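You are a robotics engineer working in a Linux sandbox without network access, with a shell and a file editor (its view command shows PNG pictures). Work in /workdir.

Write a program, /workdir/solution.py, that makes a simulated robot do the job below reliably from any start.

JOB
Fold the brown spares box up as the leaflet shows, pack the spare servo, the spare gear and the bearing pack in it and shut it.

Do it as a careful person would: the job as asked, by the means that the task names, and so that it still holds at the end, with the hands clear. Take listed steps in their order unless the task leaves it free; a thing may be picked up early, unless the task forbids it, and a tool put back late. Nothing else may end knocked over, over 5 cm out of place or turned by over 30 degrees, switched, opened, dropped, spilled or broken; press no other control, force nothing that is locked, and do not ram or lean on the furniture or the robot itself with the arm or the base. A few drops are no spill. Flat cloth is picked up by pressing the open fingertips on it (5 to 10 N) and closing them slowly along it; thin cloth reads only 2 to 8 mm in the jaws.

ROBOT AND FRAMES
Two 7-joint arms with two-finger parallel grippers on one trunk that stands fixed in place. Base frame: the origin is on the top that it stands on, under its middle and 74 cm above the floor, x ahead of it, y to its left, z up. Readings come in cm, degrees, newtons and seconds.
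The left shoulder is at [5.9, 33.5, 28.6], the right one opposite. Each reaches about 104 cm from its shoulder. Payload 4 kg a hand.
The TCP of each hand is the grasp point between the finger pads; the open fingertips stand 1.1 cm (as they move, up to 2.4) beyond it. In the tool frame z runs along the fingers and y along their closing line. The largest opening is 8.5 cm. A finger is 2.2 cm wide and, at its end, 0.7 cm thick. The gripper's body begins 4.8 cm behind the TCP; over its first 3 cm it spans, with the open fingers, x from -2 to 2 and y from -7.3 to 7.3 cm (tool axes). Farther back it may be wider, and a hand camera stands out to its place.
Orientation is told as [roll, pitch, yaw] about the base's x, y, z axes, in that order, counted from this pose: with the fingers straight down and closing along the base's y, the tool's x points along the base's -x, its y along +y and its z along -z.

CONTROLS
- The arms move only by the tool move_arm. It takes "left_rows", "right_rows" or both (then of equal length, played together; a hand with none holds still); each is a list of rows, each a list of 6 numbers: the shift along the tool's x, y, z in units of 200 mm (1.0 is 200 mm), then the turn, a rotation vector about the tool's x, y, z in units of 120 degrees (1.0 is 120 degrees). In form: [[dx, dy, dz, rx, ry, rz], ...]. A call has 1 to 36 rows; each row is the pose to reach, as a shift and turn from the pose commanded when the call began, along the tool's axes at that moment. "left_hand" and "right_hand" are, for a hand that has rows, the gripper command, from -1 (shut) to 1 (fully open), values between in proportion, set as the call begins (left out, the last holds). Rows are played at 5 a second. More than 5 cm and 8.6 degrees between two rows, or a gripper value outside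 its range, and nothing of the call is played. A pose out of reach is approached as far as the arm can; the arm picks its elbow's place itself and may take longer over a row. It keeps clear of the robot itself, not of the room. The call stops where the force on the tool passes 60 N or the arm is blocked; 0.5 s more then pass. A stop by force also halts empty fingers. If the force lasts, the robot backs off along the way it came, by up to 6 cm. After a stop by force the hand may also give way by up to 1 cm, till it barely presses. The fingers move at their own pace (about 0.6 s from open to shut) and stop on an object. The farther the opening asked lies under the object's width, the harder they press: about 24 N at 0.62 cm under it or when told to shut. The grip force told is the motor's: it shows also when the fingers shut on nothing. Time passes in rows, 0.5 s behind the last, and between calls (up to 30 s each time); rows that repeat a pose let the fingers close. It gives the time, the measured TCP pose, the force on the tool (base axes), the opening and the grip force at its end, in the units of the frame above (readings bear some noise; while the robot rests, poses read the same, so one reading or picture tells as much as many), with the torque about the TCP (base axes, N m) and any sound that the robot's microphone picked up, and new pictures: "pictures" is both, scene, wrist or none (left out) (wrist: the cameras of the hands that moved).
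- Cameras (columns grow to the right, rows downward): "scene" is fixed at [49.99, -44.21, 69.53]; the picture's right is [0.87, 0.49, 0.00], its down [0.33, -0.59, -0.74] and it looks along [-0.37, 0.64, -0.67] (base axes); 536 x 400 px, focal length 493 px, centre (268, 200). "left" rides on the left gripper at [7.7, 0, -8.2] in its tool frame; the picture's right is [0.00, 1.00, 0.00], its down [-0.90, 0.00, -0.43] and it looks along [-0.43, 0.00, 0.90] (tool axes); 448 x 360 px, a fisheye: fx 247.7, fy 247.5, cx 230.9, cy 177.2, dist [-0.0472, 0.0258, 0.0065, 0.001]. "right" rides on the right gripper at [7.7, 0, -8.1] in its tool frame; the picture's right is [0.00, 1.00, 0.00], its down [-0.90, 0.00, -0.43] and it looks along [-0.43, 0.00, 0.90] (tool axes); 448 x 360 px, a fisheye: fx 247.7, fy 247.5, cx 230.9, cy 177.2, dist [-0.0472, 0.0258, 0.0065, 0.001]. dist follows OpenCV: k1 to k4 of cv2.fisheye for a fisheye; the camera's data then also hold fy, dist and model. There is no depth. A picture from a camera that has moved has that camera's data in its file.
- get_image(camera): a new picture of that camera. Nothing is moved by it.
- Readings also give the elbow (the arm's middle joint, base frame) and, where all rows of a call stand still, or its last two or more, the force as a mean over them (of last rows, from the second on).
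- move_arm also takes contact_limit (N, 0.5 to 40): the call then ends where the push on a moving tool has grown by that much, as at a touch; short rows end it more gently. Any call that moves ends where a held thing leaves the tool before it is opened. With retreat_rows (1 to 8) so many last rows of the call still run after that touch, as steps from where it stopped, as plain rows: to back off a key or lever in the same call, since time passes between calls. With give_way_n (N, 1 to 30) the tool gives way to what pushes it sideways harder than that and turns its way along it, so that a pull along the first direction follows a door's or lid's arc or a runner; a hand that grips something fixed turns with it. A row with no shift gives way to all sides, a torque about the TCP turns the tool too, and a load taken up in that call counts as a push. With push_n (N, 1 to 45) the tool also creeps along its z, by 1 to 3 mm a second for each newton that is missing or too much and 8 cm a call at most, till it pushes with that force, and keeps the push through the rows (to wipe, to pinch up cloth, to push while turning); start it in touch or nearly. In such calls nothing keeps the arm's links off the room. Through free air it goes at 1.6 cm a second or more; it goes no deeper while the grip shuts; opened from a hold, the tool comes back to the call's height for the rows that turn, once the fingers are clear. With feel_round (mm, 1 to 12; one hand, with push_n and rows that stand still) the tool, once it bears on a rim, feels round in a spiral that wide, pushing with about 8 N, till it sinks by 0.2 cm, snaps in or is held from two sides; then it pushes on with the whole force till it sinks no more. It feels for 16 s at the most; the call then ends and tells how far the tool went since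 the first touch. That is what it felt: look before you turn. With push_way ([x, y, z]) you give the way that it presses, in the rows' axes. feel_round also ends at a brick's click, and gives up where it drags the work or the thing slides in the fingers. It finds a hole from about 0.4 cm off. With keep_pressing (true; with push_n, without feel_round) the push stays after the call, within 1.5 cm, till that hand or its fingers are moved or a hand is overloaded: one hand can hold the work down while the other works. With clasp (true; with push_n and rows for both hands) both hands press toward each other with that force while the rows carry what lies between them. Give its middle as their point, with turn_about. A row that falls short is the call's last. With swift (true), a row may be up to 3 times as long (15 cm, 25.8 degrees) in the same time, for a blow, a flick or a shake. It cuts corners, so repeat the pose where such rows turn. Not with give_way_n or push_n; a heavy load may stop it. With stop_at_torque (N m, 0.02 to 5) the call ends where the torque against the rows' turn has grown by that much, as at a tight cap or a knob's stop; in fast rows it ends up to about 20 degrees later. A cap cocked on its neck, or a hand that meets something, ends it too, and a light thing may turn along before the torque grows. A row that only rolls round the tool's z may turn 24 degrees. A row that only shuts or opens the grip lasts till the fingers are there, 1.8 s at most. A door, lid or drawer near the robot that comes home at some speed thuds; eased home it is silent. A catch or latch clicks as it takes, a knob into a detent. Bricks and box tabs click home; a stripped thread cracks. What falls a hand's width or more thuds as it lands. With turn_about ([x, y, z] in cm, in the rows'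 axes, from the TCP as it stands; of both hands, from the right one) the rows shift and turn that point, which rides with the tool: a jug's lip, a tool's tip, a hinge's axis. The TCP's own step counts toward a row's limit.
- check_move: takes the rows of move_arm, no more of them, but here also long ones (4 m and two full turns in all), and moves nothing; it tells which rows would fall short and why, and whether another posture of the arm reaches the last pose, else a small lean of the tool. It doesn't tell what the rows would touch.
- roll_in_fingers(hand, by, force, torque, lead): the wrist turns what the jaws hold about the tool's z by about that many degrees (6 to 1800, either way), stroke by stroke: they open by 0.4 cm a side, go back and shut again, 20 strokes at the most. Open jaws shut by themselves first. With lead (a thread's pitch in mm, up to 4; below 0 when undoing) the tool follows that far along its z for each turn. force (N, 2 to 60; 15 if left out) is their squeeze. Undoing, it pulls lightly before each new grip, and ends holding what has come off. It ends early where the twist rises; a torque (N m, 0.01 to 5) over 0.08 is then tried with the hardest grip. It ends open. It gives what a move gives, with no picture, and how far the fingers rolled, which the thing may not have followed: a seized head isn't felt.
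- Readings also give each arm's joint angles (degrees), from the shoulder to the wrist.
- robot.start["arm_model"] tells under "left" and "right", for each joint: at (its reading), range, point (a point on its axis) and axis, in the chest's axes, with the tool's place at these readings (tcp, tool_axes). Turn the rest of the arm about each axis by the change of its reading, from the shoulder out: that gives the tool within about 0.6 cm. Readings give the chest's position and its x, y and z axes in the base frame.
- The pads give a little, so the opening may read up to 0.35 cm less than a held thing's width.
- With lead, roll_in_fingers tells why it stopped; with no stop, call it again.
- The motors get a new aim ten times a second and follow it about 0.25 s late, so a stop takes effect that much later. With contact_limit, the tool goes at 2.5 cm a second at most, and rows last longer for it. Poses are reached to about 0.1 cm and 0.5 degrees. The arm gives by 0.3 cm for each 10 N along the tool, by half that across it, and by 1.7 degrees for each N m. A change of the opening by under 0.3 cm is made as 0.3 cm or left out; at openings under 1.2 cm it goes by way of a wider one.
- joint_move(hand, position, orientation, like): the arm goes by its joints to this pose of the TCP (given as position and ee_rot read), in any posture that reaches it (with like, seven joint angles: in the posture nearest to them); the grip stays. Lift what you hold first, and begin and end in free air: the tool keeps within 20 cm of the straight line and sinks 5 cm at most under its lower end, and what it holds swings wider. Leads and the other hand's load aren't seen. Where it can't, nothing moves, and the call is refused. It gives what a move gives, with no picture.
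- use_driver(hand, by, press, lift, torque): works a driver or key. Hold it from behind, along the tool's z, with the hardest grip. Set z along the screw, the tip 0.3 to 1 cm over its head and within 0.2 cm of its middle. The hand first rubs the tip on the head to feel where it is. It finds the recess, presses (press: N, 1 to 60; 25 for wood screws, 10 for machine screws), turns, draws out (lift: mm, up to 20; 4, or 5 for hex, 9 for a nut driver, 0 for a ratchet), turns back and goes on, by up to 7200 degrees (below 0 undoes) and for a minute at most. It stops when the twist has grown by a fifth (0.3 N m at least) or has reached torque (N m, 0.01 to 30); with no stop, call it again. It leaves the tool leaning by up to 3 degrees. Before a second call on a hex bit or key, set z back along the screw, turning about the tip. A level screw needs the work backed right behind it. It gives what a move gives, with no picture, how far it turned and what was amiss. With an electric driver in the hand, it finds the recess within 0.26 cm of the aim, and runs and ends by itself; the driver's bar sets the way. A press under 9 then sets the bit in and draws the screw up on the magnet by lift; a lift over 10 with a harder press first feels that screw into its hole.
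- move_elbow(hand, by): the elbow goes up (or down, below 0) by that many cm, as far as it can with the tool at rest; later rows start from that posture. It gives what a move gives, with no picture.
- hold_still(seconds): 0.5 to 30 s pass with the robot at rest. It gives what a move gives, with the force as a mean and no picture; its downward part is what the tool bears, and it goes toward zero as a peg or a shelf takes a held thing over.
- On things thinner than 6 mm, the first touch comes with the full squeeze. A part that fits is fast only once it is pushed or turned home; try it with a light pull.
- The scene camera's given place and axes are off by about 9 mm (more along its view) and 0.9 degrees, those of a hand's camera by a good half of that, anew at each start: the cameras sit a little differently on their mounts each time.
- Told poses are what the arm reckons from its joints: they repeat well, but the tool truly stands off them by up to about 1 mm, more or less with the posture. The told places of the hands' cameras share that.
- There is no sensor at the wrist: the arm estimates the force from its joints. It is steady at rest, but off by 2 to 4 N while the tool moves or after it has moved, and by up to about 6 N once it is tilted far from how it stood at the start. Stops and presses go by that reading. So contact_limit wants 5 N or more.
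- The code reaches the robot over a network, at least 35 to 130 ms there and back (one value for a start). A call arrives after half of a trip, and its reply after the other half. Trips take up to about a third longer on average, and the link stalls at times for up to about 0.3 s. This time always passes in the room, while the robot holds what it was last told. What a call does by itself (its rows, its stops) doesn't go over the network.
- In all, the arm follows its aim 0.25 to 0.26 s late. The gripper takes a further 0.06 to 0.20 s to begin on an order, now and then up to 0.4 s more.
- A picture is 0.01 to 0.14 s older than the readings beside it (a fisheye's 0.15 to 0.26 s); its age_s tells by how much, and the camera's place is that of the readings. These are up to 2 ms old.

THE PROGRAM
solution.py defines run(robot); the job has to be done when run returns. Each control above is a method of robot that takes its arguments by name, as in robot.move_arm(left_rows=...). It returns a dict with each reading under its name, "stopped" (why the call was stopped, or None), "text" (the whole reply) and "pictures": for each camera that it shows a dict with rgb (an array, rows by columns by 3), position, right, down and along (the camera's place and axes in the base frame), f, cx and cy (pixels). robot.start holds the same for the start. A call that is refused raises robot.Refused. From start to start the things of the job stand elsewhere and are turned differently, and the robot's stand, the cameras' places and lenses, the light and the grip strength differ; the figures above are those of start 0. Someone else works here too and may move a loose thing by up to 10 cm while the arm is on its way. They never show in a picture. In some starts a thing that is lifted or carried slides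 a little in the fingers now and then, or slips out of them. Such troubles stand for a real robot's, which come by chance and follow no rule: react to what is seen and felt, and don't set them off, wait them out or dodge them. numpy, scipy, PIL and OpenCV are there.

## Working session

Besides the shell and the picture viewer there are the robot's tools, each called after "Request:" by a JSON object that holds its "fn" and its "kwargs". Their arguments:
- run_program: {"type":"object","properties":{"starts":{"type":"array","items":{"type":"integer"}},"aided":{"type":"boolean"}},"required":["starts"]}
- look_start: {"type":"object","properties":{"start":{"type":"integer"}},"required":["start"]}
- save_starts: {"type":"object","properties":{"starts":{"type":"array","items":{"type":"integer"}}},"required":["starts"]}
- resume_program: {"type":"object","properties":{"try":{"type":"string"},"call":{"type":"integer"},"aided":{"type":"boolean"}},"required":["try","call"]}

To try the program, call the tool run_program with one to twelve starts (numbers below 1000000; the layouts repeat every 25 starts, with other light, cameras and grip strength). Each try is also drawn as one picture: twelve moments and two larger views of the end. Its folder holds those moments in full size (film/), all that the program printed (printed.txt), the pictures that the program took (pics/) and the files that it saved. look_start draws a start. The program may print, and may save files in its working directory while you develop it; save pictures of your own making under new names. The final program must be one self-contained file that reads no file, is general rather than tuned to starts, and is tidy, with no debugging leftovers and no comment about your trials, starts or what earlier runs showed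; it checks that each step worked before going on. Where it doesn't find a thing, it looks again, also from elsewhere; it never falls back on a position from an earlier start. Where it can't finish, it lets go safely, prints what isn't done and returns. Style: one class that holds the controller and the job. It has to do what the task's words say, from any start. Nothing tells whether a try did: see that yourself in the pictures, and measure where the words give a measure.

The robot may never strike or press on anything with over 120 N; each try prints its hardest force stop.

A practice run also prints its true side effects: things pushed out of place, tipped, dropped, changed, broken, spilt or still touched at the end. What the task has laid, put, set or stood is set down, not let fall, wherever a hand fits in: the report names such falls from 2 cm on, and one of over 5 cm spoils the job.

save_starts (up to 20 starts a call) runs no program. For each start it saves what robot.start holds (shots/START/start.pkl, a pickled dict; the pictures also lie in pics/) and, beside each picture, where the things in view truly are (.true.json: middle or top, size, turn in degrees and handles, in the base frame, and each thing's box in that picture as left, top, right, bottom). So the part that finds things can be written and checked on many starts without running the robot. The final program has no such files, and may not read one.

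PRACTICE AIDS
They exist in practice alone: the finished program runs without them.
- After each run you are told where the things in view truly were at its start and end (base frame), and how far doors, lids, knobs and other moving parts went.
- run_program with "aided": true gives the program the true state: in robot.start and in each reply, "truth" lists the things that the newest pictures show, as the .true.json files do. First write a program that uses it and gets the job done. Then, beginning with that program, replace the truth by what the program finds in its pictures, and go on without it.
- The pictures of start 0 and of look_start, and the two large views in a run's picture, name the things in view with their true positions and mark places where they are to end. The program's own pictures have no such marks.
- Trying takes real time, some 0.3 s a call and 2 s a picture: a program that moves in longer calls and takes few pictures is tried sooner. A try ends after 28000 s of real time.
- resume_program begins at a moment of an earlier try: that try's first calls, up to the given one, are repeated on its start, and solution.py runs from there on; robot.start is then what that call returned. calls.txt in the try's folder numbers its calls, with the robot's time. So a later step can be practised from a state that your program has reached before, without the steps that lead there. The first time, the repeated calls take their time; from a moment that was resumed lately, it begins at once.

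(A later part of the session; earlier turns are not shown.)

```bash
cd /workdir && cat src/d_plan.py
```

```text
    # --------------------------------------------------------------------------------- planning
    @staticmethod
    def placed(pose, stroke, index):
        """The places and orientations of a stroke's variant in the base frame."""
        return to_world(pose, stroke.places[index]), spin(Z, pose[2]) @ stroke.turns[index]

    def reach_costs(self, hand, poses, stroke):
        """What each variant of a stroke costs this arm, for each pose of the thing that it acts on."""
        poses = np.reshape(poses, (-1, 1, 1, 3))
        places = to_world(poses, stroke.places[:, stroke.samples])
        turns = spin(Z, poses[..., 2]) @ stroke.turns[:, stroke.samples]
        joints = arm_joints(hand, places, turns)
        across = -np.sign(SHOULDER[hand][1]) * places[..., -1, 1]
        cost = stroke.cost + shortfall(joint_room(joints).min(-1), 9.0, 0.0) + 0.06 * np.maximum(across, 0.0)
        cost += 1.5 * (np.abs(joints[..., 5]).max(-1) / 90.0) ** 2
        cost += 0.2 * np.maximum((-np.sign(SHOULDER[hand][1]) * joints[..., 0]).max(-1) - 95.0, 0.0)
        if stroke.presses:                      # an outstretched arm gives way, the more so with a leaning hand
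            tilts = np.degrees(np.arccos(np.clip(-turns[..., 2, 2], -1.0, 1.0)))
            cost += shortfall((joints[..., 2] - 0.05 * tilts ** 2).min(-1), 20.0, 0.0) / 2
        cost[np.abs(np.diff(joints, axis=-2)).max((-1, -2), initial=0) > 100] = np.inf
        able = np.isfinite(cost)
        balls = arm_balls(hand, places[able], turns[able], stroke.openings.max(), elbow_place(hand, joints[able]))
        cost[able] += shortfall(self.room_gap(balls).min(-1), 4.0, 1.0)
        return cost

    def assign(self, pose, name):
        """The best way to do a step with the box at pose: its cost, the working hand and both variants."""
        def balls(hand, stroke, variants, samples):
            places, turns = (part[:, samples] for part in self.placed(pose, stroke, variants))
            return arm_balls(hand, places, turns, stroke.openings.max())

        step, best = self.steps[name], (np.inf, None, None, None)
        if step.righting and all(np.isinf(self.reach_costs(hand, pose, step.righting)).all() for hand in HANDS):
            return best
        for hand in HANDS:
            cost = self.reach_costs(hand, pose, step.work).T - step.least
            if cost.min() + step.hold.cost.min() >= best[0]:
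                continue
            cost = cost + self.reach_costs(OTHER[hand], pose, step.hold)
            i, k = np.unravel_index(np.argsort(cost + step.crowding, axis=None)[:16], cost.shape)
            gap = arms_gap(balls(hand, step.work, i, step.work.samples), balls(OTHER[hand], step.hold, k, step.beside))
            total = cost[i, k] + shortfall(gap.min(-1), *HAND_MARGIN)
            n = int(np.argmin(total))
            if total[n] < best[0]:
                best = (float(total[n]), hand, i[n], k[n])
        return best

    def box_room(self, poses, angles, needed=()):
        """By how much the box, and some needed points, would stay on the table and off what is fixed."""
        poses = np.reshape(poses, (-1, 1, 3))
        bearing = [[x, y, 0.0] for x in (-6.5, 6.5) for y in (-9.0, 9.0)] + [[0.0, 14.0, 0.0]] + list(needed)
        clear = self.room_distance(to_world(poses, box_rim(angles))).min(-1) - 1.5
        return np.minimum(clear, inside(self.table, to_world(poses, bearing)).min(-1) - 1.0)

    def tow_leg(self, poses, stroke):
        """The best hand and variant to slide the box through poses, or None."""
        costs = np.array([self.reach_costs(hand, poses, stroke).max(0) for hand in HANDS])
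        hand, index = np.unravel_index(np.argmin(costs), costs.shape)
        return SimpleNamespace(hand=HANDS[hand], index=index, poses=poses) if costs.min() < 14 else None

    def tow_legs(self, start, goal, angles, stroke, vias=()):
        """Straight legs that bring the box to goal, or None; vias are stops that have served before."""
        goal = np.append(goal[:2], start[2] + wrap(goal[2] - start[2]))
        least = min(*self.box_room([start, goal], angles), 0.0) - 0.5
        scatter = np.array([12.0, 12.0, 25.0 if raised_sides(angles) else 0.0])
        ways = [[], *([*vias[n:]] for n in reversed(range(len(vias))))]
        for attempt in range(150):
            shares = np.sort(self.random.uniform(0.0, 1.0, (1 + (attempt > 80), 3)), 0)
            detours = self.random.normal(0, min(attempt / 40, 1), shares.shape) * scatter
            ways.append(start + (goal - start) * shares + detours)
        for way in ways:
            stops = [start, *(via + 360.0 * np.round((start[2] - via[2]) / 360.0) * Z for via in way), goal]
            paths = [np.linspace(a, b, int(np.abs((b - a) / [2.0, 2.0, 4.0]).max()) + 2)
                     for a, b in zip(stops, stops[1:])]
            if self.box_room(np.concatenate(paths), angles).min() >= least:
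                legs = [self.tow_leg(poses, stroke) for poses in paths]
                if all(legs):
                    return legs
        return None

    def step_room(self, poses, name, angles):
        """What a step costs for the box being near an edge or a fixed thing."""
        work, support = self.steps[name].work, self.steps[name].support
        moving = [crease for crease in PANELS if len({state.get(crease) for state in work.states}) > 1]
        states = [{**angles, **{crease: work.states[j].get(crease, 0.0) for crease in moving}}
                  for j in work.samples[1::2]]
        return shortfall(np.min([self.box_room(poses, state, support) for state in states], 0), 2.0, 0.0) / 3

    def next_station(self, poses, bounds, stages, here, angles):
        """Of poses, the one at which the most of the next steps go well: the pose, those steps, and the way there."""
        def worth_at(k, exact):
            steps, worth, state = [], -np.abs(wrap(poses[k] - here)) @ toll, angles
            for stage in stages:
                ranked = sorted((bounds[name][k], name) for name in stage)
                for bound, name in ranked:
                    cost = bound
                    if exact and bound < (FAIR_COST if steps else np.inf):
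                        cost = self.step_room(poses[k], name, state)[0] + self.assign(poses[k], name)[0]
                    if cost < (FAIR_COST if steps else np.inf):
                        steps.append((name, cost))
                        worth, state = worth + FAIR_COST - cost, {**state, **OUTCOME[name]}
                if not set(stage) <= {name for name, _ in steps}:
                    break
            return worth if steps else -np.inf, steps

        toll = np.array([0.08, 0.08, 0.05] if raised_sides(angles) else [0.25, 0.25, 1e3])
        stroke = tow_stroke(angles)
        hopes = np.array([worth_at(k, False)[0] for k in range(len(poses))])
        best, station = -100.0, None
        for k in np.argsort(-hopes):
            if hopes[k] <= best:
                break
            worth, steps = worth_at(k, True)
            legs = self.tow_legs(here, poses[k], angles, stroke) if worth > best else None
            if legs:
                best, station = worth, (poses[k], steps, legs)
        if station is None:
            raise Unfinished(f"no place was found where both arms can fold the {stages[0][0]}")
        return station

    def make_plan(self):
        """Choose the order of the steps and where the box stands for each; the flat blank cannot be turned."""
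        def grid(spacing, yaws):
            offsets = np.stack(np.meshgrid(*[np.arange(-75.0, 76.0, spacing)] * 2, yaws), -1).reshape(-1, 3)
            reach = [np.linalg.norm((self.pose + offsets)[:, :2] - SHOULDER[hand][:2], axis=-1) for hand in HANDS]
            return self.pose + offsets[np.max(reach, 0) < 74]

        poses = np.concatenate([grid(1.5, [0.0]), grid(3.0, np.setdiff1d(np.arange(-180.0, 180.0, 15.0), 0.0))])
        poses = poses[(poses[:, 0] > -3) & (self.box_room(poses, self.angles) > -8)]
        stages = remaining(STAGES, self.done)
        bounds, angles = {}, self.angles
        for stage in stages:
            for name in stage:
                step, bounds[name] = self.steps[name], self.step_room(poses, name, angles)
                for batch in np.array_split(np.flatnonzero(bounds[name] < np.inf), 20):
                    cost = np.min([self.reach_costs(hand, poses[batch], step.work) for hand in HANDS], 0)
                    bounds[name][batch] += (cost + (step.hold.cost + step.crowding).min(1)).min(1) - step.least + 0.5
            for name in stage:
                angles = {**angles, **OUTCOME[name]}
        self.plan, here, angles = [], self.pose, self.angles
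        while stages:
            here, steps, legs = self.next_station(poses, bounds, stages, here, angles)
            for name, cost in steps:
                rim = box_rim({**angles, "back wall": 0.0} if "wing" in name else angles)
                self.plan.append(SimpleNamespace(name=name, pose=here, cost=cost, legs=legs, rim=rim))
                angles, legs = {**angles, **OUTCOME[name]}, []
            stages = remaining(stages, dict(steps))

    def in_the_way(self, spots):
        """By how much items at these spots would lie within the room that the plan still needs."""
        gaps = []
        for entry in self.plan:
            for poses, margin in [(entry.pose, 5.0), *((leg.poses[:, None], 1.5) for leg in entry.legs)]:
                gaps.append(cdist(spots[:, :2], to_world(poses, entry.rim).reshape(-1, 3)[:, :2]).min(1) - margin)
        return ITEM_RADIUS - np.min(gaps, 0)

    def grasp_costs(self, hand, name, poses, height=0.0):
        """What each way of grasping an item costs this arm, for each of its poses."""
        stroke = self.grasps[name]
        cost = self.reach_costs(hand, poses, stroke)
        k, i = np.nonzero(np.isfinite(cost))
        places = to_world(poses[k], stroke.places[i, -1]) + height * Z
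        opening = stroke.widths[i].max(initial=0.0) + 1.2
        gap = self.loose_gap(hand_balls(places, spin(Z, poses[k, 2]) @ stroke.turns[i, -1], opening), besides=name)
        cost[k, i] += shortfall(gap, 1.2, -0.4)
        return cost

    def choose_grasp(self, name, goals, tolls, height):
        """The best hand, grasp and goal to move an item by, or None."""
        costs = np.array([self.grasp_costs(hand, name, self.items[name][None])
                          + self.grasp_costs(hand, name, goals, height) + tolls[:, None] for hand in HANDS])
        hand, goal, index = np.unravel_index(np.argmin(costs), costs.shape)
        return (HANDS[hand], index, goals[goal]) if costs.min() < np.inf else None

    def floor_room(self, name, poses):
        """By how much an item at each of these poses would lie within the free part of the box's floor."""
        corners = to_world(np.reshape(poses, (-1, 1, 3)), item_corners(name, plain=name == "spare servo"))
        return inside(FREE_FLOOR, to_local(self.pose, corners)).min(-1)

    def free_spots(self, name):
        """Poses on the bare table, out of the plan's way, where an item may wait."""
        spots = GROUND[::4, ::4].reshape(-1, 3)
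        spots = spots[(inside(self.table, spots) > 6) & (self.room_distance(spots + 3 * Z) > 8)]
        spots = spots[self.in_the_way(spots) < -1.5]
        spots = spots[cdist(spots, to_world(self.pose, box_rim(self.angles))).min(1) > 8]
        spots = spots[self.loose_gap((spots[:, None], np.array([7.0])), besides=name) > 0]
        return np.concatenate([spots + yaw * Z for yaw in range(0, 360, 60)])
```

```bash
cd /workdir && cat src/f_job.py src/g_end.py
```

```text
    # ----------------------------------------------------------------------------- moving things
    @staticmethod
    def has_moved(before, after, size=11.5, slack=2.0):
        """Whether two poses of a thing differ by over slack; a turn counts by what it does at a distance of size."""
        return np.abs(wrap(after - before)) @ [1.0, 1.0, np.radians(size)] > slack

    def tow(self, entry):
        """Slide the box one leg nearer to where an entry of the plan wants it."""
        stroke = tow_stroke(self.angles)
        pinch = bool(raised_sides(self.angles))
        goal = entry.pose if pinch else np.append(entry.pose[:2], self.pose[2])
        vias = [leg.poses[-1] for leg in entry.legs[:-1] if self.has_moved(self.pose, leg.poses[-1])]
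        entry.legs = self.tow_legs(self.pose, goal, self.angles, stroke, vias)
        if entry.legs is None:
            self.replan()
            return
        self.clear_items()
        hand, index, poses = entry.legs[0].hand, entry.legs[0].index, entry.legs[0].poses
        places = to_world(poses, stroke.places[index, 1])
        turns = spin(Z, poses[:, 2]) @ stroke.turns[index, 1]
        self.make_room(hand, places, turns)
        self.go(hand, to_world(self.pose, stroke.places[index, 0]), turns[0], opening=stroke.openings[0])
        stayed = self.look()
        if self.has_moved(poses[0], self.pose):
            return
        (over, down), (turn, _) = self.placed(self.pose, stroke, index)
        if not stayed:
            self.make_room(hand, places, turns)
            self.go(hand, over, turn, opening=stroke.openings[0])
        if pinch:
            self.follow(hand, [over], turn)
            self.follow(hand, [down], contact_limit=12.0)
            self.grip(hand, 0.0)
            if 0.12 < self.opening(hand) < 0.8:
                self.follow(hand, places[1:], turns[1:], step=1.5)
                self.pose = self.pose_held(hand, stroke, index)
            self.release(hand, stroke.openings[0])
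        else:
            way = np.append(poses[-1, :2] - self.pose[:2], 0.0)
            way *= min(1.0, 13.0 / np.linalg.norm(way))
            slip = 0.3 * way
            self.follow(hand, [over - slip / 2], turn)
            self.drag(hand, down - slip / 2, way + slip)
            self.pose = self.pose + way
        self.look()

    def free_blank(self, length=6.0):
        """Draw the flat blank by a spot off its middle, so that the middle comes to lie where an arm reaches it."""
        stroke, ways = tow_stroke(self.angles), length * heading(np.arange(0.0, 360.0, 20.0))
        costs = np.array([np.max([self.reach_costs(hand, self.pose + n * ways, stroke) for n in (1, 2)], 0)
                          for hand in HANDS])
        costs += shortfall(self.box_room(self.pose + ways, self.angles), 1.0, -4.0)[:, None]
        if costs.min() < np.inf:
            side, way, index = np.unravel_index(np.argmin(costs), costs.shape)
            hand, goal = HANDS[side], self.pose + ways[way]
            (over, down), turns = self.placed(goal, stroke, index)
            self.make_room(hand, np.array([over, down + ways[way]]), turns)
            self.go(hand, over, turns[0], opening=stroke.openings[0])
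            self.drag(hand, down, ways[way])
            self.pose = goal
            self.look()

    def replan(self):
        """Plan the steps that are left; a flat blank that no arm can slide by its middle is freed first."""
        for _ in range(2):
            if not (raised_sides(self.angles) or self.tow_leg(self.pose[None], tow_stroke(self.angles))):
                self.free_blank()
        self.make_plan()

    def stand_up(self):
        """Bring the box, which lies tipped back on its lid, down on its floor."""
        stroke = righting_stroke(self.angles)
        costs = np.array([self.reach_costs(hand, self.pose, stroke)[0] for hand in HANDS])
        if costs.min() == np.inf:
            raise Unfinished("the box lies tipped back where no arm can stand it up")
        side, index = np.unravel_index(np.argmin(costs), costs.shape)
        hand, (places, turns) = HANDS[side], self.placed(self.pose, stroke, index)
        self.make_room(hand, places, turns)
        self.go(hand, places[0], turns[0], opening=stroke.openings[0])
        self.follow(hand, places[1:2], contact_limit=12.0)
        self.grip(hand, 0.0)
        if 0.12 < self.opening(hand) < 0.8:
            self.follow(hand, places[2:], turns[2:], step=0.5)
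        self.release(hand, stroke.openings[0])

    def drag(self, hand, place, way, force=12.0, clearance=0.7):
        """Come down from a clearance, press on the flat blank or an item, and slide it along the table."""
        self.follow(hand, [place + clearance * Z])
        self.touch(hand, -(clearance + 1.0) * Z)
        shifts = np.linspace(0.0 * way, way, int(np.linalg.norm(way) / 0.65) + 2)
        self.push(hand, force, -Z, [*np.zeros((5, 3)), *shifts, way])
        self.let_go(hand)

    def nudge(self, name, length=7.0):
        """Slide an item that no arm can grasp to where one can.  Returns False if that cannot be done either."""
        stroke, start = nudge_stroke(length), self.items[name]
        if min(self.grasp_costs(hand, name, start[None]).min() for hand in HANDS) < np.inf:
            return False
        ways = np.arange(0.0, 360.0, 15.0)
        frames, goals = start * [1, 1, 0] + ways[:, None] * Z, start + length * heading(ways)
        path = np.linspace(start, goals, 5, axis=1)[:, 2:] * [1, 1, 0] + ITEM_HEIGHT * Z
        room = np.minimum(self.room_distance(path), inside(self.table, path)).min(-1) - ITEM_RADIUS
        room = np.minimum(room, self.loose_gap((path, np.array([ITEM_RADIUS])), besides=name))
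        tolls = np.min([self.grasp_costs(hand, name, goals).min(-1) for hand in HANDS], 0)
        tolls = np.minimum(tolls, 30.0) + shortfall(room, 3.0, -2.0)
        fingers = hand_balls(to_world(frames[:, None], stroke.places[:, 1]),
                             spin(Z, ways)[:, None] @ stroke.turns[:, 1])
        tolls = tolls[:, None] + shortfall(self.loose_gap(fingers, besides=name), 1.2, -0.4)
        costs = np.array([self.reach_costs(hand, frames, stroke) for hand in HANDS]) + tolls
        if costs.min() == np.inf:
            return False
        side, way, index = np.unravel_index(np.argmin(costs), costs.shape)
        hand, ahead, (places, turns) = HANDS[side], heading(ways[way]), self.placed(frames[way], stroke, index)
        if self.hover(name, hand, places[0], turns[0], 0.0):
            places += (self.items[name] - start) * [1, 1, 0]
            if stroke.on_top[index]:
                self.drag(hand, places[1] - TOP_LEAD * ahead, length * ahead, force=8.0, clearance=4.0)
            else:
                self.follow(hand, places, contact_limit=10.0)
                self.shift(hand, 7.0 * Z - ahead)
            self.find_again(name)
        return True

    def find_again(self, name, cameras=CAMERAS):
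        """Bring an item's pose up to date.  Returns whether the arms could stay where they are for that."""
        seen = self.see_item(name, self.views_of(self.shoot(cameras)), sought=True)
        if not seen:
            self.seek_item(name)
        return seen

    def hover(self, name, hand, position, turn, opening):
        """Take a hand over an item and look at it closely.  Returns whether it lies where it was thought to."""
        before = self.items[name]
        self.go(hand, position, turn, opening)
        stayed = self.find_again(name, [hand])
        if self.has_moved(before, self.items[name], 5.0, slack=5.0 if name in self.tumbled else 2.0):
            return False
        if not stayed:
            self.go(hand, position, turn, opening)
        return True

    def pose_held(self, hand, stroke, index):
        """The box's pose, from that of the hand that pinches it."""
        position, turn = self.measured(hand)
        yaw = azimuth_of((turn @ stroke.turns[index, 1].T)[:, 0])
        return np.append((position - to_world([0, 0, yaw], stroke.places[index, 1]))[:2], yaw)

    def release(self, hand, opening):
        """Open the fingers and rise."""
        for _ in range(2):
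            self.grip(hand, opening)
        self.shift(hand, 7.0 * Z)

    def carry(self, name, goals, tolls, height=0.0):
        """Pick an item up and set it down at the best of some poses.  Returns False if no arm can."""
        stroke = self.grasps[name]
        choice = self.choose_grasp(name, goals, tolls, height)
        if choice is None:
            return False
        hand, index, goal = choice
        width = stroke.widths[index]
        (over, down), (turn, _) = self.placed(self.items[name], stroke, index)
        (above, set_down), (end_turn, _) = self.placed(goal, stroke, index)
        self.make_room(hand, np.array([over, down, above, set_down]), np.array([turn, turn, end_turn, end_turn]))
        if not self.hover(name, hand, over, turn, width + JAW_ROOM):
            return True
        (over, down), (turn, _) = self.placed(self.items[name], stroke, index)
        self.follow(hand, [over, down + 3.0 * Z], turn)
        self.touch(hand, -3.0 * Z, limit=10.0, step=0.5)
        self.grip(hand, 0.0)
        self.loads[hand] = name

        def holding():
            return 1.2 < self.opening(hand) < width + JAW_ROOM - 0.4

        if holding() and not self.shift(hand, over - down):
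            try:
                self.go(hand, above + height * Z, end_turn)
            except Unfinished:
                if holding():
                    raise
        if holding():
            self.follow(hand, [self.position[hand] * [1, 1, 0] + (set_down[2] + height + 2.5) * Z])
        if holding():
            self.touch(hand, -2.6 * Z, limit=8.0, step=0.3)
        self.slipped = self.slipped - {name} if holding() else self.slipped | {name}
        self.tumbled |= self.slipped
        self.items[name] = goal + (self.position[hand] - set_down) * [1, 1, 0]
        held = self.opening(hand)
        self.release(hand, max(held, width) + 1.4)
        self.loads[hand] = None
        if name in self.slipped:
            self.find_again(name)
        elif name in self.tumbled and height:
            self.lay_down(name, hand, azimuth_of(end_turn[:, 1]) + 90.0 * (held > ITEM_HEIGHT + 0.8))
        else:
            self.see_item(name, self.views_of(self.shoot()))
        return True

    def lay_down(self, name, hand, azimuth):
        """Pass the shut fingers over a packed item, to or from an azimuth.

        One that stands on end, too tall for the lid, is tipped over by that and has to be set down anew.
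        """
        before, way = self.items[name] * [1, 1, 0], heading(azimuth)
        way *= np.sign(way @ (to_world(self.pose, 3.0 * Y) - before))
        tips = before + np.array([[-3.4, 8.0], [-3.4, 4.0], [1.5, 4.0]]) @ [way, Z]
        self.grip(hand, 0.0)
        self.follow(hand, on_tips(self.turn[hand][None], tips)[0], contact_limit=10.0)
        self.shift(hand, 5.0 * Z)
        self.find_again(name)
        if np.linalg.norm((self.items[name] - before)[:2]) > 2.0:
            self.slipped.add(name)

    def clear_items(self):
        """Move the items that lie where the box or the hands will have to go."""
        for name in ITEMS:
            for _ in range(5):
                if name in self.packed or self.in_the_way(self.items[name][None])[0] <= 0:
                    break
                spots = self.free_spots(name)
                tolls = 0.1 * np.linalg.norm(spots[:, :2] - self.items[name][:2], axis=-1)
                if not (self.carry(name, spots, tolls) or self.nudge(name)):
                    break

    def pack(self, name):
        """Put an item on its place in the box; one that has slipped in or would block the lid is set down anew."""
        for _ in range(10):
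            if self.floor_room(name, self.items[name])[0] > 0.0 and name not in self.slipped:
                break
            yaws = self.pose[2] + np.arange(0.0, 360.0, 30.0)
            goals = to_world(self.pose, [*ITEMS[name].slot, 0.0]) + yaws[:, None] * Z
            if self.carry(name, goals, shortfall(self.floor_room(name, goals), 1.5, 0.0), CARD):
                self.look()
            else:
                spots = self.free_spots(name)
                reach = np.max([self.grasp_costs(hand, name, spots).min(-1) for hand in HANDS], 0)
                if not (self.carry(name, spots, reach) or self.nudge(name)):
                    self.seek_item(name)
        if self.floor_room(name, self.items[name])[0] < -1.5:
            raise Unfinished(f"the {name} could not be packed")
        self.packed.append(name)

    # ---------------------------------------------------------------------------------- folding
    def reach_station(self):
        """Get the box to where the next step can be done.  Returns the working hand and both variants."""
        for _ in range(14):
            if is_tipped(self.angles):
                self.stand_up()
                self.look()
                continue
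            self.clear_items()
            entry = self.plan[0]
            cost, *choice = self.assign(self.pose, entry.name)
            cost += self.step_room(self.pose, entry.name, self.angles)[0]
            off = np.linalg.norm(self.pose[:2] - entry.pose[:2])
            if cost < np.inf if is_covered(self.angles) else cost < max(entry.cost + 2.5, FAIR_COST) and off < 3.0:
                entry.legs = []
                return choice
            if off < 0.7 and (abs(wrap(self.pose[2] - entry.pose[2])) < 2.0 or not raised_sides(self.angles)):
                self.replan()
            else:
                self.tow(entry)
        raise Unfinished("the box could not be moved to where the arms reach it")

    def bring_hands(self, hand, i, k):
        """Bring both hands over their places for the next step.  Returns whether they got there."""
        step = self.steps[self.plan[0].name]
        moves = [(arm, *(part[0] for part in self.placed(self.pose, stroke, index)), stroke.openings[0])
                 for arm, stroke, index in ((OTHER[hand], step.hold, k), (hand, step.work, i))]
        if self.arm_gap(*moves[0]) < 2.0:
            moves.reverse()
        try:
            self.go(*moves[0])
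            self.travel(*moves[1])
        except Unfinished:
            for arm in HANDS:
                self.park(arm)
            return False
        return True

    def engage(self):
        """Get the box and both hands ready for the next step.  Returns the working hand and both variants."""
        for _ in range(4):
            choice = self.reach_station()
            if self.bring_hands(*choice):
                before, stayed = self.pose, self.look()
                if not self.has_moved(before, self.pose) and (stayed or self.bring_hands(*choice)):
                    return choice
        raise Unfinished("the hands could not be brought to the box")

    def overbend(self, hand, seconds):
        """Make up for the arm's give at the end of a swing, and stay there while the crease sets."""
        goal = self.position[hand]
        for _ in range(2):
            lag = goal - self.measured(hand)[0]
            if np.linalg.norm(lag) > 0.12 and np.linalg.norm(self.force(hand)) < 20.0:
                self.shift(hand, lag * min(1.0, 0.7 / np.linalg.norm(lag)))
        self.wait(seconds)

    def feel_edge(self, hand, place, outward, force):
        """Slide the fingers along the table until they bear on a flat panel's edge.  Returns whether they do."""
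        self.follow(hand, [place - 0.15 * Z], step=0.25)
        rest, way = self.force(hand) @ outward, EDGE_GAP - 0.3
        while (place - self.measured(hand)[0]) @ outward < EDGE_GAP + 1.5:
            if self.shift(hand, -way * outward, step=0.2):
                break
            missing = force - (self.force(hand) @ outward - rest)
            if missing < 1.0:
                return True
            way = np.clip(0.035 * missing, 0.12, 0.4)
        return False

    def swing_panel(self, name, hand, places, attempt):
        """Crease a panel or an ear, then let it spring back under the fingers.  Returns whether all felt right."""
        swing = np.array([state[name] for state in self.steps[name].work.states])
        outward = spin(Z, self.pose[2]) @ PANELS[name][2]
        if self.follow(hand, [places[1] + 0.8 * Z * (name in CREASES)], contact_limit=12.0):
            return False
        flat = name in CREASES and self.angles.get(name, 0.0) < 12.0
        felt = flat and self.feel_edge(hand, places[1], outward, 14.0 + 2.0 * min(attempt, 3))
        if felt:
            places = places + ((self.measured(hand)[0] - places[1]) @ outward + EDGE_GAP) * outward
            places += np.outer(np.interp(swing, [20, 70], [1.0, 0.0]), self.position[hand] - places[2])
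            stopped = self.follow(hand, places[3:12], step=0.2) or self.follow(hand, places[12:])
        else:
            stopped = self.follow(hand, places[1:])
        if stopped and np.linalg.norm(self.position[hand] - places[-1]) > 2.0:
            return False
        self.overbend(hand, {"inner wall": 3.0, "lid flap": 0.5}.get(name, 15.0))
        self.follow(hand, places[swing > 0.4 * swing[-1]][::-2])
        self.shift(hand, (1.5 * outward if name in CREASES else 0.0) + 0.5 * Z)
        return felt or not flat

    def raise_front_wall(self, hand, places):
        """Swing the front wall up by the inner wall.  Returns whether the fingers had hold of that."""
        if self.follow(hand, places[1:2], contact_limit=12.0):
            return False
        self.grip(hand, 0.0)
        pinched = self.opening(hand) > 0.12
        if pinched:
            self.follow(hand, places[2:])
            self.wait(5.0)
            self.follow(hand, places[-1:-8:-1])
        for _ in range(2):
            self.grip(hand, 4.0)
        return pinched

    def rub_down(self, hand, lean):
        """Keep the fingers flat against the inner wall and draw it down, by friction and by the step above the pads."""
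        frame = spin(Z, self.pose[2])
        for _ in range(36):
            _, squeeze, press = self.force(hand) @ frame
            position, turn = self.measured(hand)
            _, y, z = to_local(self.pose, position + TIP * turn[:, 2])
            if press > (38.0 if self.clicked else 42.0) or z < 0.9 or y < -7.6:
                return
            skew = np.clip(0.7 * (np.degrees(-turn[:, 2] @ frame[:, 1]) - lean), -1.0, 1.0)
            step = [0.0, np.clip(0.04 * (squeeze - 21.0), -0.3, 0.1), -0.28 * (squeeze > 17.0 or press > 8.0)]
            if self.shift(hand, frame @ step, turns=spin(frame @ X, skew) @ self.turn[hand], step=0.11):
                return

    def roll_over(self, hand, places):
        """Push the front wall up and take the fingers down inside it.  Returns whether they got there.

        The inner wall may land on the ears' tips; it slides off as the fingers go on toward the front.
        """
        if self.follow(hand, places[:2]) or self.follow(hand, places[2:6], step=0.5, contact_limit=20.0):
            return False
        for x, y, z in places[6:]:
            lowest = self.position[hand][2] - (48.0 - self.force(hand)[2]) / 28.0
            self.follow(hand, [(x, y, max(z, lowest))], step=0.15)
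        self.angles["inner wall"] = max(self.angles["inner wall"], 55.0)
        return self.measured(hand)[0][2] < places[-1, 2] + 1.5

    def level_ridge(self, hand, place):
        """Press down the strip that joins the front wall to the latched inner wall, so that it lies level."""
        self.follow(hand, [np.append(spot[:2], 6.5 + TIP) for spot in (self.position[hand], place)])
        if self.touch(hand, -2.0 * Z):
            self.push(hand, 44.0, -Z, np.zeros((24, 3)))
        self.let_go(hand, rise=1.0)

    def latch_inner_wall(self, hand):
        """Roll the inner wall over the ears and rub it down.  Returns whether its tabs clicked home."""
        frame, turn = spin(Z, self.pose[2]), self.turn[hand]
        places = to_world(self.pose, on_tips((frame.T @ turn)[None], roll_path(self.angles)[0])[0])
        self.clicked = False
        if self.roll_over(hand, places):
            self.angles.update(UNLATCHED)
            for lean in (0.0, 1.0, -0.7):
                self.rub_down(hand, lean)
                if self.clicked:
                    break
                self.shift(hand, (places[-1] - self.position[hand]) * Z, step=0.2)
            at_wall = self.measured(hand)[0]
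            self.follow(hand, [at_wall + 0.3 * Z], step=0.3)
            self.follow(hand, [self.position[hand] + frame @ [0.0, 1.5, 0.3]], turn, step=0.5)
            if self.clicked:
                self.level_ridge(hand, at_wall - frame @ Y)
        return self.clicked

    def raise_back_wall(self, hand, places):
        """Swing the back wall up with the lid.  Returns whether the hand went all the way."""
        stopped = self.follow(hand, places[1:3], step=1.0) or self.follow(hand, places[3:])
        if not stopped:
            self.wait(15.0)
            self.follow(hand, places[:12:-1])
        self.shift(hand, spin(Z, self.pose[2]) @ [0.0, 3.0, 3.0])
        return not stopped

    def shut_lid(self, rear, paths, attempt):
        """Shut the lid with both hands.  Returns whether its flap went in and it went down."""
        front, phases, frame = OTHER[rear], self.steps["lid"].work.phases, spin(Z, self.pose[2])

        def part(hand, phase, step, **options):
            places, turns = paths[hand]
            return self.follow(hand, places[phases == phase] + drift, turns[phases == phase], step=step, **options)

        drift = self.take_hold(front, paths[front][0][1], frame @ BRACE, 35.0)
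        if drift is None:
            self.let_go(front, -frame @ BRACE)
            return False
        self.pose = self.pose + drift
        part(rear, "push", 2.0)
        self.let_go(front, -frame @ BRACE, 0.2)
        part(front, "unbrace", 2.0)
        part(front, "reach", 4.0)
        part(front, "take", 0.5)
        part(rear, "stop", 3.0)
        tucked = not part(front, "tuck", 0.3, contact_limit=18.0)
        part(front, "leave", 0.15)
        part(front, "over", 2.0)
        shut = tucked and not part(front, "press", 0.2, contact_limit=38.0 if attempt else 20.0)
        if shut:
            self.wait(15.0)
        self.shift(front, 3.0 * Z, step=0.3)
        self.shift(rear, frame @ [0.0, 2.0, 0.0], step=0.3)
        self.shift(front, 7.0 * Z)
        self.shift(rear, 10.0 * Z)
        return shut

    def fold_held(self, name, hand, paths, attempt):
        """Fold with one hand while the other holds the box down.  Returns whether the stroke went through."""
        for arm, (places, turns) in paths.items():
            self.follow(arm, places[:1], turns[:1])
        holder, spots = OTHER[hand], paths[OTHER[hand]][0]
        way_down = spots[spots[:, 2] > spots[-1, 2] + 2.0]
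        self.follow(holder, way_down, step=1.0)
        drift = self.take_hold(holder, spots[-1], -Z, 45.0 if name == "wall top" else 38.0)
        through = False
        if drift is not None:
            self.pose, places = self.pose + drift, paths[hand][0] + drift
            if name == "front wall":
                through = self.raise_front_wall(hand, places)
            elif name == "wall top":
                through = self.latch_inner_wall(hand)
            elif name == "back wall":
                through = self.raise_back_wall(hand, places)
            else:
                through = self.swing_panel(name, hand, places, attempt)
            height = max(self.position[hand][2] + 4.0, places[0, 2], 9.5)
            self.follow(hand, [np.append(place[:2], height) for place in (self.position[hand], places[0])])
        self.let_go(holder, rise=0.5)
        self.follow(holder, [*way_down[::-1], way_down[0] + 2.0 * Z], step=1.0)
        return through

    def fold_next(self):
        """Try the next step of the plan once.  Returns its name and whether it worked."""
        hand, i, k = self.engage()
        name = self.plan[0].name
        step, attempt = self.steps[name], self.failures[name]
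        paths = {hand: self.placed(self.pose, step.work, i), OTHER[hand]: self.placed(self.pose, step.hold, k)}
        step.work.cost[i] += 1.5                # another try had better go about it differently
        step.hold.cost[k] += 1.0
        if name == "lid":                       # a lid that is just ajar is felt better than it is seen
            through = self.shut_lid(hand, paths, attempt)
            return name, self.check_step(name, through) and through
        through = self.fold_held(name, hand, paths, attempt)
        if "wing" in name:                      # the box has been tipped back, and may have stayed so
            self.angles.update(TIPPED)
        return name, self.check_step(name, through)

    def check_step(self, name, through):
        """See whether a step has worked; look again closely unless its stroke went through and it clearly has."""
        def enough():
            return all(self.angles[crease] >= least for crease, least in ENOUGH[name].items())

        before, shots = self.angles, self.shoot()
        self.look(name, through, shots)
        if name in HARD_TO_SEE or not (through and enough()):
            likely, shots = through or enough(), shots[:len(HANDS)] + self.close_shots(name)
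            self.angles = before
            self.look(name, likely, shots)
        # The card springs back more evenly than the cameras read it; only the front wall steers the next stroke.
        if enough() and name != "front wall":
            self.angles.update(OUTCOME[name])
        return enough()

    def redo_back_wall(self):
        """Plan to raise the back wall once more, with the box held down by its floor between the packed items."""
        hold = self.steps["back wall"].hold
        tips = hold.places[:, -1] + TIP * hold.turns[:, -1, :, 2]
        hold.cost[cdist(tips[:, :2], [item.slot for item in ITEMS.values()]).min(1) < ITEM_RADIUS + 1.6] = np.inf
        self.done.remove("back wall")
        self.replan()

    # ---------------------------------------------------------------------------------- the job
    def do_job(self):
        """Look round, plan, and work through the plan."""
        self.survey()
        self.replan()
        self.reach_station()
        self.study_blank()
        self.do_steps()

    def do_steps(self):
        """Fold step by step, trying each up to six times, and pack the items before the lid is shut."""
        while self.plan:
            if self.plan[0].name == "lid":
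                self.reach_station()
                for name in ITEMS:
                    if name not in self.packed:
                        self.pack(name)
            name, worked = self.fold_next()
            self.failures[name] += not worked
            if worked:
                self.done.append(self.plan.pop(0).name)
            elif self.failures[name] == 6:
                raise Unfinished(f"the {name} did not stay folded")
            elif name == "lid" and self.angles["back wall"] + self.angles["lid"] < LOW_LID:
                self.redo_back_wall()
        for hand in HANDS:
            self.park(hand)

    def withdraw(self):
        """Set down what is carried, let go of the card, and lift the hands off."""
        for hand in HANDS:
            self.resync(hand)
            if self.loads[hand]:
                self.touch(hand, (1.5 - self.position[hand][2]) * Z, limit=8.0, step=0.5)
            if self.loads[hand] or 0.12 < self.opening(hand) < 0.8:
                self.grip(hand, min(self.opening(hand) + 1.5, 8.5))
        for hand in sorted(HANDS, key=lambda hand: -self.position[hand][2]):
            self.shift(hand, max(18.0 - self.position[hand][2], 0.0) * Z, contact_limit=15.0)

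    def run(self):
        try:
            self.do_job()
        except Exception as trouble:            # whatever stops the job, the hands must let go safely
            unfolded = [f"fold the {name}" for stage in remaining(STAGES, self.done) for name in stage]
            unpacked = [f"pack the {name}" for name in ITEMS if name not in self.packed]
            print(f"Stopped: {trouble}.  Not done: {', '.join(unfolded + unpacked) or 'clear the hands'}.")
            self.withdraw()
        else:
            print("The box is folded, packed and shut.")


def run(robot):
    BoxPacker(robot).run()
```

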